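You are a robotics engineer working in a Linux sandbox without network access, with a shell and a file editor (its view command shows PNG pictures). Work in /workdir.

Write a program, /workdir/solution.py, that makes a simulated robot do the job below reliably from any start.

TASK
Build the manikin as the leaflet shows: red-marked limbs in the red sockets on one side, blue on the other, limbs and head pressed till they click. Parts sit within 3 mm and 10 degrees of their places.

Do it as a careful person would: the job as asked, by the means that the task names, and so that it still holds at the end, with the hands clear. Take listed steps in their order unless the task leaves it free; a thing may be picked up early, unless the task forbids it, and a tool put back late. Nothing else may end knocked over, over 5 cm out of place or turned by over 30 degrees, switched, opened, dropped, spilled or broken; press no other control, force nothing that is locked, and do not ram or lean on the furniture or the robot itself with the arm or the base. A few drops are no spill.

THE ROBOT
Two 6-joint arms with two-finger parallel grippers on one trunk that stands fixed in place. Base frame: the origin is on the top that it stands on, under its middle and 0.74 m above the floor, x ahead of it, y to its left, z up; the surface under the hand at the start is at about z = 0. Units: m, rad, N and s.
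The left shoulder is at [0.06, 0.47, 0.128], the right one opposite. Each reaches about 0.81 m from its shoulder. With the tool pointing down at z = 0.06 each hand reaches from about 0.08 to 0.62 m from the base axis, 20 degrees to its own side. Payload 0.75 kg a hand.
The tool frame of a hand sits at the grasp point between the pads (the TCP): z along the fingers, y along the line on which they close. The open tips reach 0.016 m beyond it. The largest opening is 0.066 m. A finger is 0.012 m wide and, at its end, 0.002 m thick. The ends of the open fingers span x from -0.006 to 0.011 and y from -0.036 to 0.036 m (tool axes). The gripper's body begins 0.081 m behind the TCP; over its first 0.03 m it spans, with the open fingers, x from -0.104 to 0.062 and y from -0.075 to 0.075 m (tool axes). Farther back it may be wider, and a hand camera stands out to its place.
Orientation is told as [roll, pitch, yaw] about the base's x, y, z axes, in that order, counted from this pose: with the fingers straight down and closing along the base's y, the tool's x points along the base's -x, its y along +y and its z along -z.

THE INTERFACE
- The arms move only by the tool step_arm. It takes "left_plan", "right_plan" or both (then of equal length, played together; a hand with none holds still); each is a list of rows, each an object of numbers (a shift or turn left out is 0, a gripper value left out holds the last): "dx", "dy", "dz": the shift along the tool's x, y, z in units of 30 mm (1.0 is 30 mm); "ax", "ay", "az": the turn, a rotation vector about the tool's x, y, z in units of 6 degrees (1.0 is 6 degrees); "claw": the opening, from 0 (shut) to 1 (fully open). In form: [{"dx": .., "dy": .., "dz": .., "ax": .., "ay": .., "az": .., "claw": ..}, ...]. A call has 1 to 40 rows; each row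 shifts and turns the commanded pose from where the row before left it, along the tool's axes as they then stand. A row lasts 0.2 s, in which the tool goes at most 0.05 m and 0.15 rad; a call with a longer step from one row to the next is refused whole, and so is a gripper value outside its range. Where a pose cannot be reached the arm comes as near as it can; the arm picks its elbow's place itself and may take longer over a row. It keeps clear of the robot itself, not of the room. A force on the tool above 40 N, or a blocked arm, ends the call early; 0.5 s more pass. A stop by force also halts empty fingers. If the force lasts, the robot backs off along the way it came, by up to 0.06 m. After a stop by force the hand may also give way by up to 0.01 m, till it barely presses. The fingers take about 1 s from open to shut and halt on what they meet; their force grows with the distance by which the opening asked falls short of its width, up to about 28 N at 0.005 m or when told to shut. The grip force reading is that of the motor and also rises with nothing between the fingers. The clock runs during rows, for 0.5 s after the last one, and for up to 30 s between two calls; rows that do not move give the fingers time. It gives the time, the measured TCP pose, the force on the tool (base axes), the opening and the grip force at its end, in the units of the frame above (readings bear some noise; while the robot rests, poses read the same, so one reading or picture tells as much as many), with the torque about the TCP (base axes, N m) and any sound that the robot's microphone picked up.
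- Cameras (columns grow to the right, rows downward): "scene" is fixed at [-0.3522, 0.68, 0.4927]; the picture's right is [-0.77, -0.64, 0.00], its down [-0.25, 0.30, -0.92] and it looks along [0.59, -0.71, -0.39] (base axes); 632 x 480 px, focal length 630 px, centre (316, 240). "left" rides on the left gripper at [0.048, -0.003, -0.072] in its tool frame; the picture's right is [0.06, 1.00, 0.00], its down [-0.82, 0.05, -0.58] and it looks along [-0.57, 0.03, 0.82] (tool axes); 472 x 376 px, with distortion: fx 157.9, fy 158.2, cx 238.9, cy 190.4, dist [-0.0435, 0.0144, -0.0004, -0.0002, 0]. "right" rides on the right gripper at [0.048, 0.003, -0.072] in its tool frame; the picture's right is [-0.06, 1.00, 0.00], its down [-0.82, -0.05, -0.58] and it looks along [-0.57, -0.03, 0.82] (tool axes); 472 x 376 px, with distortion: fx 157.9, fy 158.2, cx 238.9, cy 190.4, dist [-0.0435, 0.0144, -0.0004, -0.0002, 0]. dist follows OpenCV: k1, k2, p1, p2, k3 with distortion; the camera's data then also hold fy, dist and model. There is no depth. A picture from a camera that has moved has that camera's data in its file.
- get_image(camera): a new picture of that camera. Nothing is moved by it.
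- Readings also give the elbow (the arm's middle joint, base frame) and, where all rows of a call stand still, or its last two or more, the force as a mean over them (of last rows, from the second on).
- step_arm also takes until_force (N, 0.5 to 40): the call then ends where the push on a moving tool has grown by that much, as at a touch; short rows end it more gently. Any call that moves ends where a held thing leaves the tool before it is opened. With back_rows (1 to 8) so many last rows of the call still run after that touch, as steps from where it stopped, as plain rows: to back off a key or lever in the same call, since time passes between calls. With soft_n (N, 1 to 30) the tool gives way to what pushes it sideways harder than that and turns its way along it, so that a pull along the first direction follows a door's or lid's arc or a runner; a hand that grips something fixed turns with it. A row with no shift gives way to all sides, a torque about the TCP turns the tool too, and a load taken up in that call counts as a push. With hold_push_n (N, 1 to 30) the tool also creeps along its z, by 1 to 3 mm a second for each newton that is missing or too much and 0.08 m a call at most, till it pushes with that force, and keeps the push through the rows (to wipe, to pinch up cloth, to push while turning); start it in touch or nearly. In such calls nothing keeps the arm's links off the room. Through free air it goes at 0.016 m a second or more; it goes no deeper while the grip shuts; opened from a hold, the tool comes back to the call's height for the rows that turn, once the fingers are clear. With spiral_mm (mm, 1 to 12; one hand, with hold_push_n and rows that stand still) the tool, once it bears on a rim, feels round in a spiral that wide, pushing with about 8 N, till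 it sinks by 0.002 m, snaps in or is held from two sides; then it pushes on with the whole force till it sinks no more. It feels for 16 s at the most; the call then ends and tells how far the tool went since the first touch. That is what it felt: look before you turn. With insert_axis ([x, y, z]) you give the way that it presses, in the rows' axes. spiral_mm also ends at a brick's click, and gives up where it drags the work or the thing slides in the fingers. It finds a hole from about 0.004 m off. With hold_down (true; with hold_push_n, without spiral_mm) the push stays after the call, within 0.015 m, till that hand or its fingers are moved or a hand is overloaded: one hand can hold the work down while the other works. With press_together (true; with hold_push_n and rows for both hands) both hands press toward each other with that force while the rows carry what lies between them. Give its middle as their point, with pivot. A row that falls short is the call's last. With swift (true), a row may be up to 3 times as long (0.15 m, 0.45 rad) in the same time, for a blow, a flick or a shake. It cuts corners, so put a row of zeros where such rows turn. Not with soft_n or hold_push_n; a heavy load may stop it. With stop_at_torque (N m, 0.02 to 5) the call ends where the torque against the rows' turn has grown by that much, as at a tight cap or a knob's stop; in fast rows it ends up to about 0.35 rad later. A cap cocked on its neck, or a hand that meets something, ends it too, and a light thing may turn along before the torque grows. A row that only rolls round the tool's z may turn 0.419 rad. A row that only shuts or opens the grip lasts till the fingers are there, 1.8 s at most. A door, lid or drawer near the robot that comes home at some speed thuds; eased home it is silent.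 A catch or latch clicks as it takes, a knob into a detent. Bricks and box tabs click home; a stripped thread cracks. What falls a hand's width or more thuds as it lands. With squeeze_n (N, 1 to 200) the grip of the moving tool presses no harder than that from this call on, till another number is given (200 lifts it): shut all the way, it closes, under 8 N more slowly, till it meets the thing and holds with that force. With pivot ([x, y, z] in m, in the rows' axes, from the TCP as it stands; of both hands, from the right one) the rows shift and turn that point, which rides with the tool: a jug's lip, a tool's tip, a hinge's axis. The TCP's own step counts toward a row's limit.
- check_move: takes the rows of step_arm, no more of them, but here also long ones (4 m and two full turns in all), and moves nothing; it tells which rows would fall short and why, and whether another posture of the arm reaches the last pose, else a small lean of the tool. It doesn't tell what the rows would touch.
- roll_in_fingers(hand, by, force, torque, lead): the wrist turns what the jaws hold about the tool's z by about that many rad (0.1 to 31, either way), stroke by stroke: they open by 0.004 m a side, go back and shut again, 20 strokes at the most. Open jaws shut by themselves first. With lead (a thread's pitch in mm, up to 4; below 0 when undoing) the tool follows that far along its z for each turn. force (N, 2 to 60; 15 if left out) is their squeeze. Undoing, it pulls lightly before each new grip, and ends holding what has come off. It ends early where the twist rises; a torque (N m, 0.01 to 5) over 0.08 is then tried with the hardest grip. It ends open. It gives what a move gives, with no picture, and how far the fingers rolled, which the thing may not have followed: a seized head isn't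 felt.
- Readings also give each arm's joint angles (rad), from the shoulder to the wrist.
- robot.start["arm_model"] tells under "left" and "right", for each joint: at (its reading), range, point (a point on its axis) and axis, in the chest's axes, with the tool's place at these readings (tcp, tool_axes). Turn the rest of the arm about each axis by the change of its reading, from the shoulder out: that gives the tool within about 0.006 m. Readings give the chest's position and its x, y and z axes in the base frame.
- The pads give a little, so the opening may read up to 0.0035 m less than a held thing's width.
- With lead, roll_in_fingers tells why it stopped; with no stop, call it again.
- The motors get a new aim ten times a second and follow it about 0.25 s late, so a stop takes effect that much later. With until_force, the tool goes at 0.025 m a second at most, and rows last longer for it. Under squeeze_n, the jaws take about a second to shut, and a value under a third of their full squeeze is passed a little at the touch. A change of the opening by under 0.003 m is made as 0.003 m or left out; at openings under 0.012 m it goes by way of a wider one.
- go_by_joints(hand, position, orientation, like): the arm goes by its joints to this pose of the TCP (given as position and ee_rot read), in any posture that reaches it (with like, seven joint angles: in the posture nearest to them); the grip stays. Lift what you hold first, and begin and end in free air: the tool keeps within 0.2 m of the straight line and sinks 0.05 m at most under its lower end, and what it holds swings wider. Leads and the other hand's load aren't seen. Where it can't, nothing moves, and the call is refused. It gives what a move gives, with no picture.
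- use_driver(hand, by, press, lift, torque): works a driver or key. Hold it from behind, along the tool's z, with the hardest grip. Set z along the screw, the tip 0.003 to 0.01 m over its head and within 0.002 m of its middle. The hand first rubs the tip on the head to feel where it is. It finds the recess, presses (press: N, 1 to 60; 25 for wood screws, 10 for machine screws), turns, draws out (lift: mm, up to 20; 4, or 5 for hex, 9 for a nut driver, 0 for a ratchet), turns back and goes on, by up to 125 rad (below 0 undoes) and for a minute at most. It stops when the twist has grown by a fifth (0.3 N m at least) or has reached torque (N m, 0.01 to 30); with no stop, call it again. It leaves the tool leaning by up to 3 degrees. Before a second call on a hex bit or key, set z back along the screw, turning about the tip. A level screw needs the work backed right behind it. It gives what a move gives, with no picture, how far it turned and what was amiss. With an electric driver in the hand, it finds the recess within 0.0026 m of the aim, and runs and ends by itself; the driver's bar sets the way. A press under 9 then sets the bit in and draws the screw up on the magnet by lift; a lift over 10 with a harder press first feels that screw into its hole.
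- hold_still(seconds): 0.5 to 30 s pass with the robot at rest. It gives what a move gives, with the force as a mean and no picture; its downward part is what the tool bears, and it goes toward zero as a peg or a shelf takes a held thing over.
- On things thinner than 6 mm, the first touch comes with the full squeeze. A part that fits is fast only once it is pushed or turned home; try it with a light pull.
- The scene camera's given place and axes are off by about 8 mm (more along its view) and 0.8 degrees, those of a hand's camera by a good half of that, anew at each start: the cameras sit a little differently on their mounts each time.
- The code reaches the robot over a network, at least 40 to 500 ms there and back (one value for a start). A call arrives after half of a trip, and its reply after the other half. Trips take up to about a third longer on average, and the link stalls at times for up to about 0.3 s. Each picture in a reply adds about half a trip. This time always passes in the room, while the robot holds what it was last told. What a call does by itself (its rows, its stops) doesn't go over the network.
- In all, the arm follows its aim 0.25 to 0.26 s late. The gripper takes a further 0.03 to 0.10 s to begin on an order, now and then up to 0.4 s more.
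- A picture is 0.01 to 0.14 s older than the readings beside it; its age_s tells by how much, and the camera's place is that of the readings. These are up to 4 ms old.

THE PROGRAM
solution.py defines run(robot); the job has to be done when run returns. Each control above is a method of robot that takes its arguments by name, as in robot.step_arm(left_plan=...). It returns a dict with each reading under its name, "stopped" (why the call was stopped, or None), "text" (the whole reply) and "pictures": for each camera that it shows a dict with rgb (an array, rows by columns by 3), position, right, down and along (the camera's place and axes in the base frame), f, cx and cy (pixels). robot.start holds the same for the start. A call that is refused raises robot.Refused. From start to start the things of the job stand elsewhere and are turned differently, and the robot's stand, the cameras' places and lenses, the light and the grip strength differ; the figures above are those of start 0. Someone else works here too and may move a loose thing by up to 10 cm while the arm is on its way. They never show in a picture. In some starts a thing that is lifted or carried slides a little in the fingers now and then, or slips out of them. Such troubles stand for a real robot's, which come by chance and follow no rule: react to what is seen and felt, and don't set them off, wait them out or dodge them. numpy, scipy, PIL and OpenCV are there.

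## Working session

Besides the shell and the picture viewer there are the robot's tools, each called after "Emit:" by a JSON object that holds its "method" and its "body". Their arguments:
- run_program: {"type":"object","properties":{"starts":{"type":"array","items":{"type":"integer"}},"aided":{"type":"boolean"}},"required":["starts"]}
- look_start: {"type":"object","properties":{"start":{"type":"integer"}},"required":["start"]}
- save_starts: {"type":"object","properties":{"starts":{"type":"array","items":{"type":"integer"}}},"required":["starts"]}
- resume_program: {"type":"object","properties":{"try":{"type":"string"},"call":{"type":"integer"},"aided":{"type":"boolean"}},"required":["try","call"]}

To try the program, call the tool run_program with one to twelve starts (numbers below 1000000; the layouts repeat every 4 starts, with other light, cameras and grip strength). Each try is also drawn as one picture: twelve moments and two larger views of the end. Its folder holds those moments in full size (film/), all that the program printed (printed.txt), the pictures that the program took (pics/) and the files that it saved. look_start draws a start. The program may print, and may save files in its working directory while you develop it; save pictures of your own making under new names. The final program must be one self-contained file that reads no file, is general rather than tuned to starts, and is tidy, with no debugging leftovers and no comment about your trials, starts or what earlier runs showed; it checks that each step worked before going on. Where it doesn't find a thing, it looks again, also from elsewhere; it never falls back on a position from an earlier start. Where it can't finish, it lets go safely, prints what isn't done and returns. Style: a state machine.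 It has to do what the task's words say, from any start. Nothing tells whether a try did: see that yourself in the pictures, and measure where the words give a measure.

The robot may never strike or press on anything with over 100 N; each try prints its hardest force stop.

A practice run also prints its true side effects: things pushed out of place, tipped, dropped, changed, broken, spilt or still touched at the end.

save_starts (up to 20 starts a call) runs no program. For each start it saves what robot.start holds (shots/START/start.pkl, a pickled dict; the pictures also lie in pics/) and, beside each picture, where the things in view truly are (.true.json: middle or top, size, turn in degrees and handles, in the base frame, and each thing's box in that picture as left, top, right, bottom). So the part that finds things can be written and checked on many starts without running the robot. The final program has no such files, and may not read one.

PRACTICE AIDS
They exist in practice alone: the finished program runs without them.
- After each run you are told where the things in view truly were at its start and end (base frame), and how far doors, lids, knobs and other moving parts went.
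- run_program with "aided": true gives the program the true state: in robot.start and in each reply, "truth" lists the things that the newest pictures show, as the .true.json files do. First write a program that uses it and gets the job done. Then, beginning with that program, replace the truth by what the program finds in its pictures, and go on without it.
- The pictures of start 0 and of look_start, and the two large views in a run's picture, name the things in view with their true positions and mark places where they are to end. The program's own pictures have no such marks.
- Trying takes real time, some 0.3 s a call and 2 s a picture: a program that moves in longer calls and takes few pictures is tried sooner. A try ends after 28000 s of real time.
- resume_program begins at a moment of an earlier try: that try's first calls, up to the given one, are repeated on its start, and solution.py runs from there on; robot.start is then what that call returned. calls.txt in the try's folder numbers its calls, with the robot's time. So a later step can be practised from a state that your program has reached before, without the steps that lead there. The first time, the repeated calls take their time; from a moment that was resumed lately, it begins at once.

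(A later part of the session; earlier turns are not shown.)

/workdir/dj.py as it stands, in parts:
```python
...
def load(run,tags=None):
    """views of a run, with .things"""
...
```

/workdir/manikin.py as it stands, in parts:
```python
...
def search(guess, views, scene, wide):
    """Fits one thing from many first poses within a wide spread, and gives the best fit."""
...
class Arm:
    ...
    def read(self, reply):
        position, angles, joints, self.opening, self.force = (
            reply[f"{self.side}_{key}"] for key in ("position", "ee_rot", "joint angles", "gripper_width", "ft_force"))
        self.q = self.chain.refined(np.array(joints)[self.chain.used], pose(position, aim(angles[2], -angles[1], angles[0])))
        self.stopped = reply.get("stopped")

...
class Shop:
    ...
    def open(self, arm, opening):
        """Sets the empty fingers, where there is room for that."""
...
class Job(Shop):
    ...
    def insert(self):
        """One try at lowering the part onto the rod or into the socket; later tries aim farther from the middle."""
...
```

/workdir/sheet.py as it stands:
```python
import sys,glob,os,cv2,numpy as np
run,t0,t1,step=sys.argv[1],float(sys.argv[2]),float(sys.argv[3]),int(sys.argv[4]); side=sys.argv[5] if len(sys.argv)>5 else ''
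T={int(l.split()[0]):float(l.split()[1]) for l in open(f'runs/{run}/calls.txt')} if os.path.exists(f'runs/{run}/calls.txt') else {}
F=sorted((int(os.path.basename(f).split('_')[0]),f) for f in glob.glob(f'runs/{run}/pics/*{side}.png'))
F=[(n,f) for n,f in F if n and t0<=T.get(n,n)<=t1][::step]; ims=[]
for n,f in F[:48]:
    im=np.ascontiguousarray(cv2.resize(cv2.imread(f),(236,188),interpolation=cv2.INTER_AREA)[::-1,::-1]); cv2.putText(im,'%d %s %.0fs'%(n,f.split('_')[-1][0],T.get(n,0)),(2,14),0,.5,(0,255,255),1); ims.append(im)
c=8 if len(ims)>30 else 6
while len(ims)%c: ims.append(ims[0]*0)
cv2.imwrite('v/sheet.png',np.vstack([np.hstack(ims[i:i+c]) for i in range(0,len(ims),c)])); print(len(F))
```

Emit:
{"method": "run_program", "body": {"starts": [63,70,71,72,73,74,75,76]}}

```text
start 63: the program ran to its end; ended at 1704 s after 869 calls; force stops 0; side effects: none; picture: runs/041_start63/film.png
truly, at the start (base frame, m): manikin stand middle [0.282, 0.024, 0.149], turned -93.0 degrees; manikin pelvis middle [0.166, -0.008, 0.016], turned -77.0 degrees; manikin waist ball middle [0.108, 0.078, 0.009], turned -115.0 degrees; manikin chest middle [0.154, 0.269, 0.029], turned -79.0 degrees; manikin neck middle [0.164, -0.104, 0.008], turned -115.0 degrees; straight manikin leg middle [0.316, 0.171, 0.084], turned -56.0 degrees; bent manikin leg middle [0.287, -0.147, 0.084], turned -114.0 degrees; raised manikin arm middle [0.254, 0.268, 0.15], turned -56.0 degrees; hanging manikin arm middle [0.231, -0.256, 0.07], turned -114.0 degrees; manikin head middle [0.152, -0.272, 0.02], turned -74.0 degrees; limb holder middle [0.262, -0.198, 0.053], turned -114.0 degrees; leaflet middle [0.509, 0.065, 0.133], turned -87.0 degrees; limb holder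 middle [0.293, 0.209, 0.053], turned -56.0 degrees
truly, at the end (base frame, m): manikin stand middle [0.28, 0.022, 0.149], turned -91.0 degrees; manikin pelvis middle [0.281, 0.022, 0.177], turned -90.0 degrees; manikin waist ball middle [0.28, 0.022, 0.202], turned 6.0 degrees; manikin chest middle [0.28, 0.022, 0.24], turned -91.0 degrees; manikin neck middle [0.281, 0.022, 0.277], turned -150.0 degrees; straight manikin leg middle [0.274, 0.041, 0.084], turned -91.0 degrees; bent manikin leg middle [0.269, -0.003, 0.084], turned -90.0 degrees; raised manikin arm middle [0.281, 0.085, 0.299], turned -91.0 degrees; hanging manikin arm middle [0.274, -0.037, 0.22], turned -89.0 degrees; manikin head middle [0.281, 0.022, 0.304], turned 33.0 degrees; ink pad middle [0.065, -0.72, 0.147], turned -90.0 degrees; limb holder middle [0.292, 0.21, 0.053], turned -56.0 degrees; limb holder middle [0.263, -0.2, 0.053], turned -114.0 degrees

start 70: the program ran to its end; ended at 1298 s after 715 calls; force stops 0; side effects: none; picture: runs/041_start70/film.png
truly, at the start (base frame, m): manikin stand middle [0.24, -0.018, 0.149], turned -97.0 degrees; manikin pelvis middle [0.111, -0.026, 0.016], turned -107.0 degrees; manikin waist ball middle [0.105, 0.062, 0.009], turned -103.0 degrees; manikin chest middle [0.016, 0.186, 0.029], turned -102.0 degrees; manikin neck middle [0.025, -0.164, 0.008], turned -94.0 degrees; straight manikin leg middle [0.206, 0.203, 0.084], turned -107.0 degrees; bent manikin leg middle [0.232, -0.179, 0.084], turned -103.0 degrees; raised manikin arm middle [0.242, 0.313, 0.15], turned -107.0 degrees; hanging manikin arm middle [0.197, -0.297, 0.07], turned -103.0 degrees; manikin head middle [0.032, -0.23, 0.02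], turned -91.0 degrees; limb holder middle [0.218, -0.235, 0.053], turned -103.0 degrees; limb holder middle [0.222, 0.245, 0.053], turned -107.0 degrees; leaflet middle [0.443, 0.067, 0.133], turned -92.0 degrees
truly, at the end (base frame, m): manikin stand middle [0.24, -0.017, 0.149], turned -97.0 degrees; manikin pelvis middle [0.24, -0.017, 0.177], turned -90.0 degrees; manikin waist ball middle [0.24, -0.017, 0.202], turned -49.0 degrees; manikin chest middle [0.24, -0.017, 0.24], turned -96.0 degrees; manikin neck middle [0.24, -0.017, 0.277], turned 77.0 degrees; straight manikin leg middle [0.236, 0.002, 0.084], turned -98.0 degrees; bent manikin leg middle [0.227, -0.041, 0.084], turned -97.0 degrees; raised manikin arm middle [0.247, 0.044, 0.3], turned -97.0 degrees; hanging manikin arm middle [0.229, -0.076, 0.22], turned -95.0 degrees; manikin head middle [0.239, -0.018, 0.305], turned 114.0 degrees; limb holder middle [0.221, 0.246, 0.053], turned -107.0 degrees; limb holder middle [0.218, -0.236, 0.053], turned -104.0 degrees

start 71: the program ran to its end; ended at 1623 s after 920 calls; force stops 0; side effects: none; picture: runs/041_start71/film.png
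truly, at the start (base frame, m): manikin stand middle [0.282, 0.024, 0.149], turned -93.0 degrees; manikin pelvis middle [0.166, -0.008, 0.016], turned -77.0 degrees; manikin waist ball middle [0.108, 0.078, 0.009], turned -115.0 degrees; manikin chest middle [0.154, 0.269, 0.029], turned -79.0 degrees; manikin neck middle [0.164, -0.104, 0.008], turned -115.0 degrees; straight manikin leg middle [0.316, 0.171, 0.084], turned -56.0 degrees; bent manikin leg middle [0.287, -0.147, 0.084], turned -114.0 degrees; raised manikin arm middle [0.254, 0.268, 0.15], turned -56.0 degrees; hanging manikin arm middle [0.231, -0.256, 0.07], turned -114.0 degrees; leaflet middle [0.509, 0.065, 0.133], turned -87.0 degrees; limb holder middle [0.293, 0.209, 0.053], turned -56.0 degrees; limb holder middle [0.262, -0.198, 0.053], turned -114.0 degrees
truly, at the end (base frame, m): manikin stand middle [0.281, 0.024, 0.149], turned -94.0 degrees; manikin pelvis middle [0.281, 0.024, 0.177], turned -87.0 degrees; manikin waist ball middle [0.281, 0.024, 0.202], turned 22.0 degrees; manikin chest middle [0.281, 0.024, 0.24], turned -94.0 degrees; manikin neck middle [0.281, 0.024, 0.277], turned -153.0 degrees; straight manikin leg middle [0.276, 0.043, 0.084], turned -94.0 degrees; bent manikin leg middle [0.269, -0.001, 0.084], turned -95.0 degrees; raised manikin arm middle [0.285, 0.085, 0.3], turned -93.0 degrees; hanging manikin arm middle [0.272, -0.035, 0.22], turned -92.0 degrees; manikin head middle [0.281, 0.024, 0.304], turned 41.0 degrees; ink pad middle [0.065, -0.72, 0.147], turned -90.0 degrees; limb holder middle [0.293, 0.209, 0.053], turned -57.0 degrees; limb holder middle [0.263, -0.2, 0.053], turned -115.0 degrees
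Trouble: the waist does not stand as it seemed to

start 72: the program ran to its end; ended at 1537 s after 829 calls; force stops 0; side effects: none; picture: runs/041_start72/film.png
truly, at the start (base frame, m): manikin stand middle [0.22, 0.08, 0.149], turned -89.0 degrees; manikin pelvis middle [0.131, -0.045, 0.016], turned -117.0 degrees; manikin chest middle [0.04, 0.226, 0.029], turned -58.0 degrees; manikin neck middle [0.156, -0.145, 0.008], turned -112.0 degrees; straight manikin leg middle [0.27, 0.218, 0.084], turned -85.0 degrees; bent manikin leg middle [0.244, -0.094, 0.084], turned -91.0 degrees; raised manikin arm middle [0.261, 0.333, 0.15], turned -85.0 degrees; hanging manikin arm middle [0.235, -0.216, 0.07], turned -91.0 degrees; manikin head middle [0.047, -0.185, 0.02], turned -123.0 degrees; limb holder middle [0.242, -0.151, 0.053], turned -91.0 degrees; leaflet middle [0.485, 0.155, 0.133], turned -88.0 degrees; limb holder middle [0.268, 0.263, 0.053], turned -85.0 degrees
truly, at the end (base frame, m): manikin stand middle [0.22, 0.08, 0.149], turned -90.0 degrees; manikin pelvis middle [0.22, 0.08, 0.177], turned -90.0 degrees; manikin waist ball middle [0.221, 0.08, 0.202], turned -61.0 degrees; manikin chest middle [0.22, 0.08, 0.24], turned -91.0 degrees; manikin neck middle [0.22, 0.081, 0.277], turned -60.0 degrees; straight manikin leg middle [0.214, 0.099, 0.084], turned -89.0 degrees; bent manikin leg middle [0.21, 0.055, 0.084], turned -91.0 degrees; raised manikin arm middle [0.221, 0.142, 0.3], turned -91.0 degrees; hanging manikin arm middle [0.214, 0.021, 0.22], turned -90.0 degrees; manikin head middle [0.22, 0.081, 0.304], turned 88.0 degrees; limb holder middle [0.263, 0.275, 0.053], turned -88.0 degrees;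 ink pad middle [0.065, -0.72, 0.147], turned -90.0 degrees; leaflet middle [0.485, 0.155, 0.133], turned -88.0 degrees

start 73: the program ran to its end; ended at 1525 s after 867 calls; force stops 0; side effects: none; picture: runs/041_start73/film.png
truly, at the start (base frame, m): manikin stand middle [0.299, 0.053, 0.149], turned -72.0 degrees; manikin pelvis middle [0.15, 0.027, 0.016], turned -83.0 degrees; manikin chest middle [0.039, 0.165, 0.029], turned -53.0 degrees; manikin neck middle [0.131, -0.047, 0.008], turned -103.0 degrees; straight manikin leg middle [0.332, 0.247, 0.084], turned -69.0 degrees; bent manikin leg middle [0.338, -0.088, 0.084], turned -121.0 degrees; raised manikin arm middle [0.293, 0.356, 0.15], turned -69.0 degrees; hanging manikin arm middle [0.267, -0.188, 0.07], turned -121.0 degrees; manikin head middle [0.048, -0.128, 0.02], turned -117.0 degrees; limb holder middle [0.306, -0.135, 0.053], turned -121.0 degrees; leaflet middle [0.532, 0.031, 0.133], turned -88.0 degrees; limb holder middle [0.318, 0.29, 0.053], turned -69.0 degrees
truly, at the end (base frame, m): manikin stand middle [0.299, 0.052, 0.149], turned -72.0 degrees; manikin pelvis middle [0.299, 0.052, 0.177], turned -69.0 degrees; manikin waist ball middle [0.299, 0.053, 0.202], turned -18.0 degrees; manikin chest middle [0.299, 0.052, 0.24], turned -72.0 degrees; manikin neck middle [0.299, 0.053, 0.277], turned 23.0 degrees; straight manikin leg middle [0.287, 0.069, 0.084], turned -72.0 degrees; bent manikin leg middle [0.297, 0.025, 0.084], turned -74.0 degrees; raised manikin arm middle [0.28, 0.112, 0.299], turned -72.0 degrees; hanging manikin arm middle [0.311, -0.006, 0.22], turned -72.0 degrees; manikin head middle [0.299, 0.053, 0.304], turned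 100.0 degrees; limb holder middle [0.318, 0.29, 0.053], turned -69.0 degrees; ink pad middle [0.065, -0.72, 0.147], turned -90.0 degrees

start 74: the program ran to its end; ended at 2116 s after 1302 calls; force stops 1, the hardest at 40 N; side effects: none; picture: runs/041_start74/film.png
truly, at the start (base frame, m): manikin stand middle [0.24, -0.018, 0.149], turned -97.0 degrees; manikin pelvis middle [0.111, -0.026, 0.016], turned -107.0 degrees; manikin waist ball middle [0.105, 0.062, 0.009], turned -103.0 degrees; manikin chest middle [0.016, 0.186, 0.029], turned -102.0 degrees; manikin neck middle [0.025, -0.164, 0.008], turned -94.0 degrees; straight manikin leg middle [0.206, 0.203, 0.084], turned -107.0 degrees; bent manikin leg middle [0.232, -0.179, 0.084], turned -103.0 degrees; raised manikin arm middle [0.242, 0.313, 0.15], turned -107.0 degrees; hanging manikin arm middle [0.197, -0.297, 0.07], turned -103.0 degrees; manikin head middle [0.032, -0.23, 0.02], turned -91.0 degrees; limb holder middle [0.218, -0.235, 0.053], turned -103.0 degrees; limb holder middle [0.222, 0.245, 0.053], turned -107.0 degrees; leaflet middle [0.443, 0.067, 0.133], turned -92.0 degrees
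truly, at the end (base frame, m): manikin stand middle [0.24, -0.017, 0.149], turned -97.0 degrees; manikin pelvis middle [0.24, -0.017, 0.177], turned -99.0 degrees; manikin waist ball middle [0.24, -0.018, 0.202], turned -142.0 degrees; manikin chest middle [0.24, -0.017, 0.24], turned -96.0 degrees; manikin neck middle [0.24, -0.018, 0.277], turned 71.0 degrees; straight manikin leg middle [0.236, 0.002, 0.084], turned -96.0 degrees; bent manikin leg middle [0.226, -0.041, 0.084], turned -97.0 degrees; raised manikin arm middle [0.247, 0.044, 0.3], turned -96.0 degrees; hanging manikin arm middle [0.227, -0.075, 0.22], turned -96.0 degrees; manikin head middle [0.239, -0.017, 0.306], turned 144.0 degrees; limb holder middle [0.222, 0.245, 0.053], turned -107.0 degrees; limb holder middle [0.217, -0.237, 0.053], turned -104.0 degrees
Trouble: the waist does not stand as it seemed to
Trouble: the red holder has been moved

start 75: the program ran to its end; ended at 1866 s after 947 calls; force stops 0; side effects: none; picture: runs/041_start75/film.png
truly, at the start (base frame, m): manikin stand middle [0.282, 0.024, 0.149], turned -93.0 degrees; manikin pelvis middle [0.166, -0.008, 0.016], turned -77.0 degrees; manikin waist ball middle [0.108, 0.078, 0.009], turned -115.0 degrees; manikin chest middle [0.154, 0.269, 0.029], turned -79.0 degrees; manikin neck middle [0.164, -0.104, 0.008], turned -115.0 degrees; straight manikin leg middle [0.316, 0.171, 0.084], turned -56.0 degrees; bent manikin leg middle [0.287, -0.147, 0.084], turned -114.0 degrees; raised manikin arm middle [0.254, 0.268, 0.15], turned -56.0 degrees; hanging manikin arm middle [0.231, -0.256, 0.07], turned -114.0 degrees; manikin head middle [0.152, -0.272, 0.02], turned -74.0 degrees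; leaflet middle [0.509, 0.065, 0.133], turned -87.0 degrees; limb holder middle [0.262, -0.198, 0.053], turned -114.0 degrees; limb holder middle [0.293, 0.209, 0.053], turned -56.0 degrees
truly, at the end (base frame, m): manikin stand middle [0.28, 0.024, 0.149], turned -92.0 degrees; manikin pelvis middle [0.28, 0.024, 0.177], turned -94.0 degrees; manikin waist ball middle [0.28, 0.024, 0.202], turned -35.0 degrees; manikin chest middle [0.28, 0.024, 0.24], turned -91.0 degrees; manikin neck middle [0.279, 0.024, 0.277], turned -112.0 degrees; straight manikin leg middle [0.274, 0.043, 0.084], turned -91.0 degrees; bent manikin leg middle [0.268, -0.001, 0.084], turned -92.0 degrees; raised manikin arm middle [0.281, 0.086, 0.3], turned -92.0 degrees; hanging manikin arm middle [0.272, -0.036, 0.22], turned -91.0 degrees; manikin head middle [0.28, 0.024, 0.304], turned 45.0 degrees; ink pad middle [0.065, -0.72, 0.147], turned -90.0 degrees; limb holder middle [0.293, 0.209, 0.053], turned -57.0 degrees; limb holder middle [0.263, -0.201, 0.053], turned -116.0 degrees

start 76: the program ran to its end; ended at 2176 s after 1142 calls; force stops 0; side effects: none; picture: runs/041_start76/film.png
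truly, at the start (base frame, m): manikin stand middle [0.22, 0.08, 0.149], turned -89.0 degrees; manikin pelvis middle [0.131, -0.045, 0.016], turned -117.0 degrees; manikin waist ball middle [0.079, 0.071, 0.009], turned -81.0 degrees; manikin chest middle [0.04, 0.226, 0.029], turned -58.0 degrees; manikin neck middle [0.156, -0.145, 0.008], turned -112.0 degrees; straight manikin leg middle [0.27, 0.218, 0.084], turned -85.0 degrees; bent manikin leg middle [0.244, -0.094, 0.084], turned -91.0 degrees; raised manikin arm middle [0.261, 0.333, 0.15], turned -85.0 degrees; hanging manikin arm middle [0.235, -0.216, 0.07], turned -91.0 degrees; manikin head middle [0.047, -0.185, 0.02], turned -123.0 degrees; leaflet middle [0.485, 0.155, 0.133], turned -88.0 degrees; limb holder middle [0.242, -0.151, 0.053], turned -91.0 degrees; limb holder middle [0.268, 0.263, 0.053], turned -85.0 degrees
truly, at the end (base frame, m): manikin stand middle [0.22, 0.08, 0.149], turned -90.0 degrees; manikin pelvis middle [0.22, 0.079, 0.177], turned -92.0 degrees; manikin waist ball middle [0.221, 0.08, 0.202], turned -45.0 degrees; manikin chest middle [0.22, 0.08, 0.24], turned -91.0 degrees; manikin neck middle [0.22, 0.08, 0.277], turned -176.0 degrees; straight manikin leg middle [0.214, 0.099, 0.084], turned -91.0 degrees; bent manikin leg middle [0.21, 0.054, 0.084], turned -90.0 degrees; raised manikin arm middle [0.221, 0.141, 0.3], turned -90.0 degrees; hanging manikin arm middle [0.215, 0.02, 0.22], turned -88.0 degrees; manikin head middle [0.22, 0.08, 0.305], turned 92.0 degrees; limb holder middle [0.268, 0.263, 0.053], turned -84.0 degrees; ink pad middle [0.065, -0.72, 0.147], turned -90.0 degrees; leaflet middle [0.485, 0.155, 0.133], turned -88.0 degrees
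```

```bash
cd /workdir && md5sum solution.py && awk '{print $3,$5}' /tmp/mem.log | sort -n | head -2; awk 'NR%25==0' /tmp/mem.log | head -12; cat runs/041_start74/printed.txt; grep -v "step_arm$\|get_image$" runs/041_start74/calls.txt | head; ls runs/041_start74/film; grep -h "head" runs/02[89]_*/out.txt runs/031*/out.txt | grep -i "heard" | head -5; grep -h heard runs/0[23]*/out.txt | sed 's/.*heard/heard/' | sort | uniq -c | sort -rn | head
```

```text
58f5ace3e69b5f16252fb7e1ae6dba49  solution.py
2324 2
2339 2
00:06:57 avail 2397 oom_kill 2 rss 196 187 202 186 194 193 198 196 
00:15:17 avail 2357 oom_kill 2 rss 196 192 199 186 195 216 198 196 
00:23:38 avail 2352 oom_kill 2 rss 196 192 199 186 195 216 198 196 
00:31:59 avail 2494 oom_kill 2 rss 192 199 186 195 216 198 196 
00:40:19 avail 3124 oom_kill 2 rss 192 207 198 
00:48:39 avail 3585 oom_kill 2 rss 
00:57:00 avail 3637 oom_kill 2 rss 
01:05:20 avail 3653 oom_kill 2 rss 
Trouble: the waist does not stand as it seemed to
Trouble: the red holder has been moved
00_0s.png
01_57s.png
02_105s.png
03_210s.png
04_322s.png
05_505s.png
06_704s.png
07_919s.png
08_1136s.png
09_1402s.png
10_1726s.png
11_2116s.png
    230 heard: snap
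     13 heard: thud
      9 heard: thud, thud
      2 heard: snap stops so far: 4, the hardest at 46 N
      1 heard: thud stopped in row 15 (left hand): the held thing left the tool*
      1 heard: thud stopped in row 12 (left hand): the held thing left the tool*
      1 heard: thud stopped in row 1 (left hand): the held thing left the tool*
      1 heard: snap stops so far: 14, the hardest at 46 N
```

View /workdir/runs/041_start74/film.png

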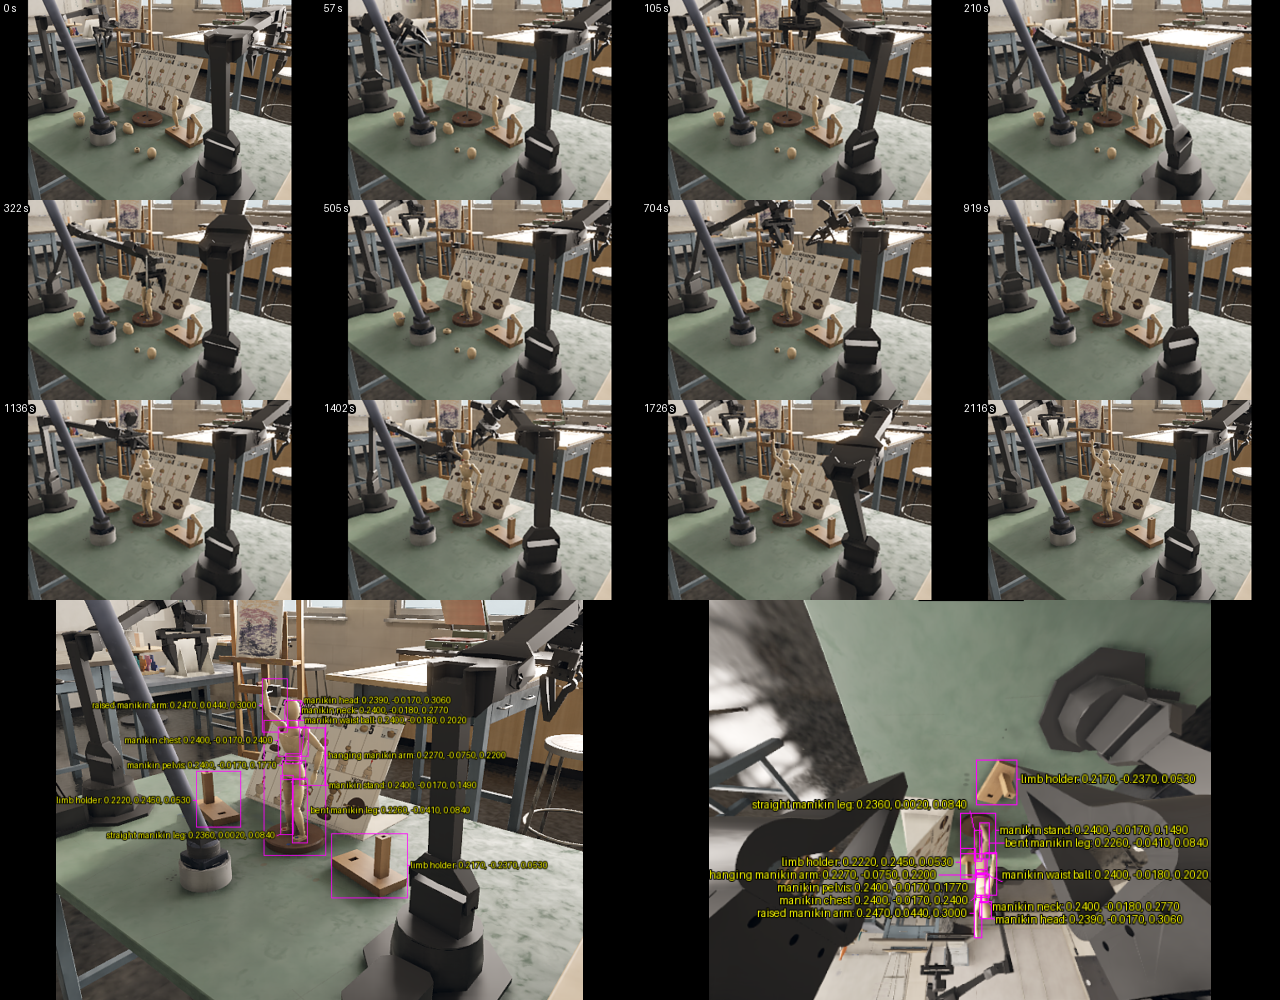

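```bash
cd /workdir && export OMP_NUM_THREADS=1 && pkill -f mem.log; pkill -f "seq 900"; cat > /tmp/hz.py <<'E'
import sys,glob,pickle,re
sys.path.insert(0,'/workdir')
import manikin
for d in sorted(glob.glob('runs/02[5-9]_*')+glob.glob('runs/031*')):
    try: T=open(d+'/out.txt').read().splitlines()
    except Exception: continue
    st=None;snap=None
    for l in T:
        m=re.match(r'#\d+ (\w+) (.*?) ?t\d',l)
        if m: st=m.groups()
        if 'heard: snap' in l and st and st[1]=='head': snap=int(re.search(r'#(\d+)',l)[1])
    if not snap: continue
    seq=[]
    for f in sorted(glob.glob(d+'/ck/*.pkl'),key=lambda f:int(f.split('/')[-1][:-4])):
        try: c=pickle.load(open(f,'rb'))
        except Exception: continue
        h=c['truth'].get('head')
        if h and h['centre'][2]>.29 and c['state'] in('check','push','choose','finish','square'):
            x='%s%d/%d'%('*' if c['n']>snap else '',round(h['centre'][2]*1000),h['tilt'])
            if not seq or seq[-1]!=x: seq.append(x)
    print(d[5:],*seq)
E
python /tmp/hz.py; python sheet.py 041_start74 860 1120 1
```

```text
025_start1
025_start13
025_start14
025_start16
025_start19
025_start2
025_start3
025_start5
027_start20 310/0 *304/2 *304/1
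027_start21 310/2 *304/1
027_start22 312/2 *304/1 *304/0
027_start23 310/11 309/10 308/8 *304/2 *304/1
027_start24 310/8 308/8 *304/1
027_start27 310/3 *304/1
028_start28 311/3 *304/1
028_start29 310/3 *304/1 *304/0
028_start30 309/1 *304/1
028_start31 310/6 *304/3
028_start32 310/10 *304/0
028_start33 311/4 *304/3 *304/2
028_start34 309/6 *304/1
028_start35 310/3 *304/0
029_start36 310/4 *304/1
029_start37 310/1 *304/0
029_start38 310/4 *304/2 *304/1
029_start39 309/1 *304/0
029_start40 309/3 *304/1
029_start41 310/2 *304/1
029_start42 310/1 *304/2
029_start43 311/10 *304/1 *304/0
031_start44 311/4 *305/3 *305/2
031_start45 310/4 *305/3
031_start46 309/3 *304/3 *304/2
031_start47 309/3 *304/1 *304/0
031_start48 310/6 *304/1
031_start49 310/2 *304/1
031_start50 309/3 *304/2 *304/1
57
```

View /workdir/v/sheet.png

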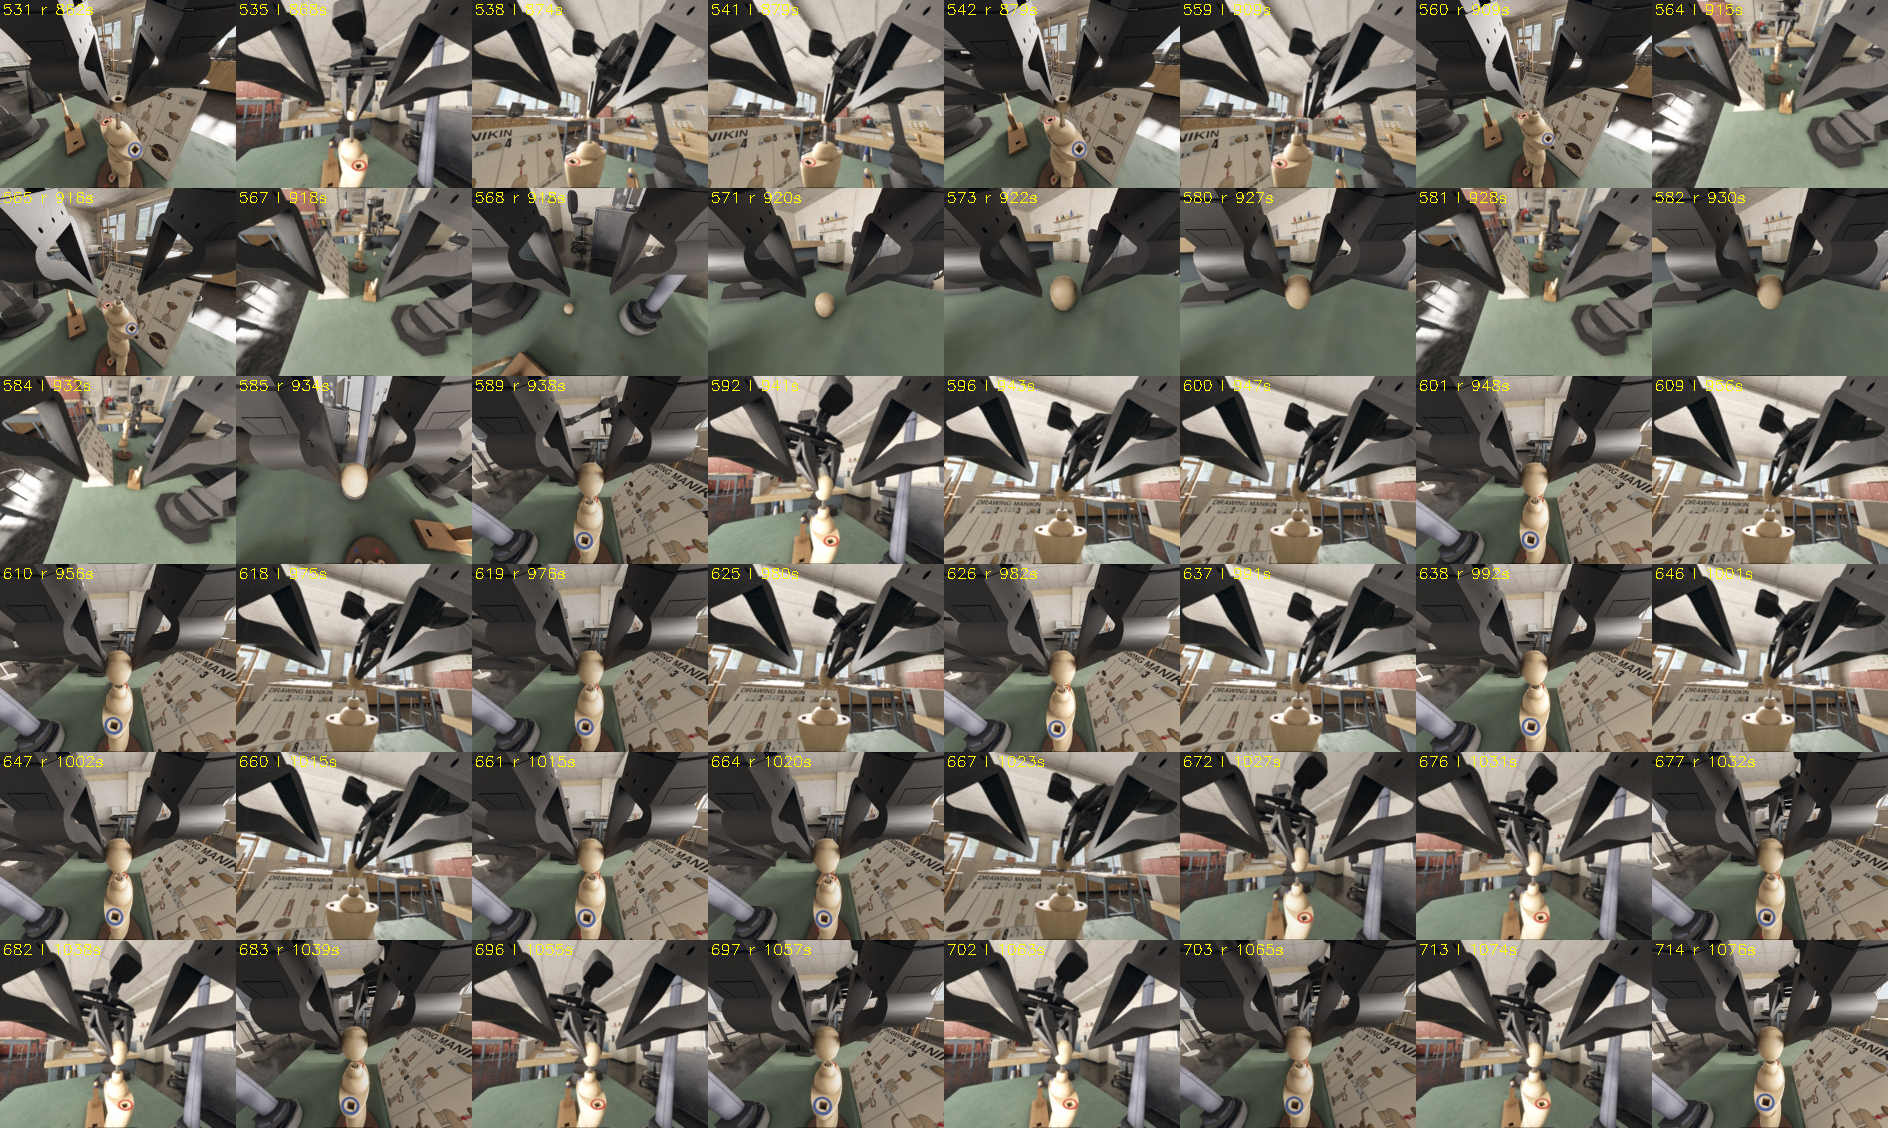

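```bash
cd /workdir && md5sum solution.py solution_v3.py && wc -l solution.py && ls
```

```text
58f5ace3e69b5f16252fb7e1ae6dba49  solution.py
58f5ace3e69b5f16252fb7e1ae6dba49  solution_v3.py
2264 solution.py
__pycache__
az.py
az2.py
az3.py
ba.py
build.py
cal2.pkl
cal6.pkl
ck.py
col.py
cw.pkl
cw.py
cy.py
design.py
dev.py
dj.py
dropx.py
dv.py
e1.py
e2.py
e3.py
e4.py
e5.py
e6.py
e7.py
ed.py
ex.py
ex1.py
ex2.pkl
ex2.py
ex3.py
ex3l.pkl
ex3r.pkl
ex4.pkl
ex4.py
fake.py
fitm.py
fitshape.py
fr.py
fr2.py
fs.py
fs2.py
gm.py
gp.py
gs.py
hl.py
hm.py
hm2.py
hp.py
hp2.py
hv.py
hz.py
idf.py
ins.py
jz.py
jz2.py
kin.py
lf.py
manikin.py
mem.py
mod.py
modes.py
ov.py
pf.py
pics
pr.py
probe.pkl
ps.py
pw.py
px.py
rh.py
rl.py
rm.py
rp.py
rq.py
rr.py
rs.py
runs
sag.py
sc.pkl
sc.py
sd.py
se.py
shape.pkl
shape2.pkl
sheet.py
shots
shp.py
solution.py
solution_v1.py
solution_v2.py
solution_v3.py
src
src_020
src_022
src_025
src_027
src_028
src_029
src_031
src_032
src_039
src_041
start0
stub.py
sv.py
t1.py
t2.py
t51.py
tcal.py
tf.py
tl.py
ts.py
v
vo.py
```

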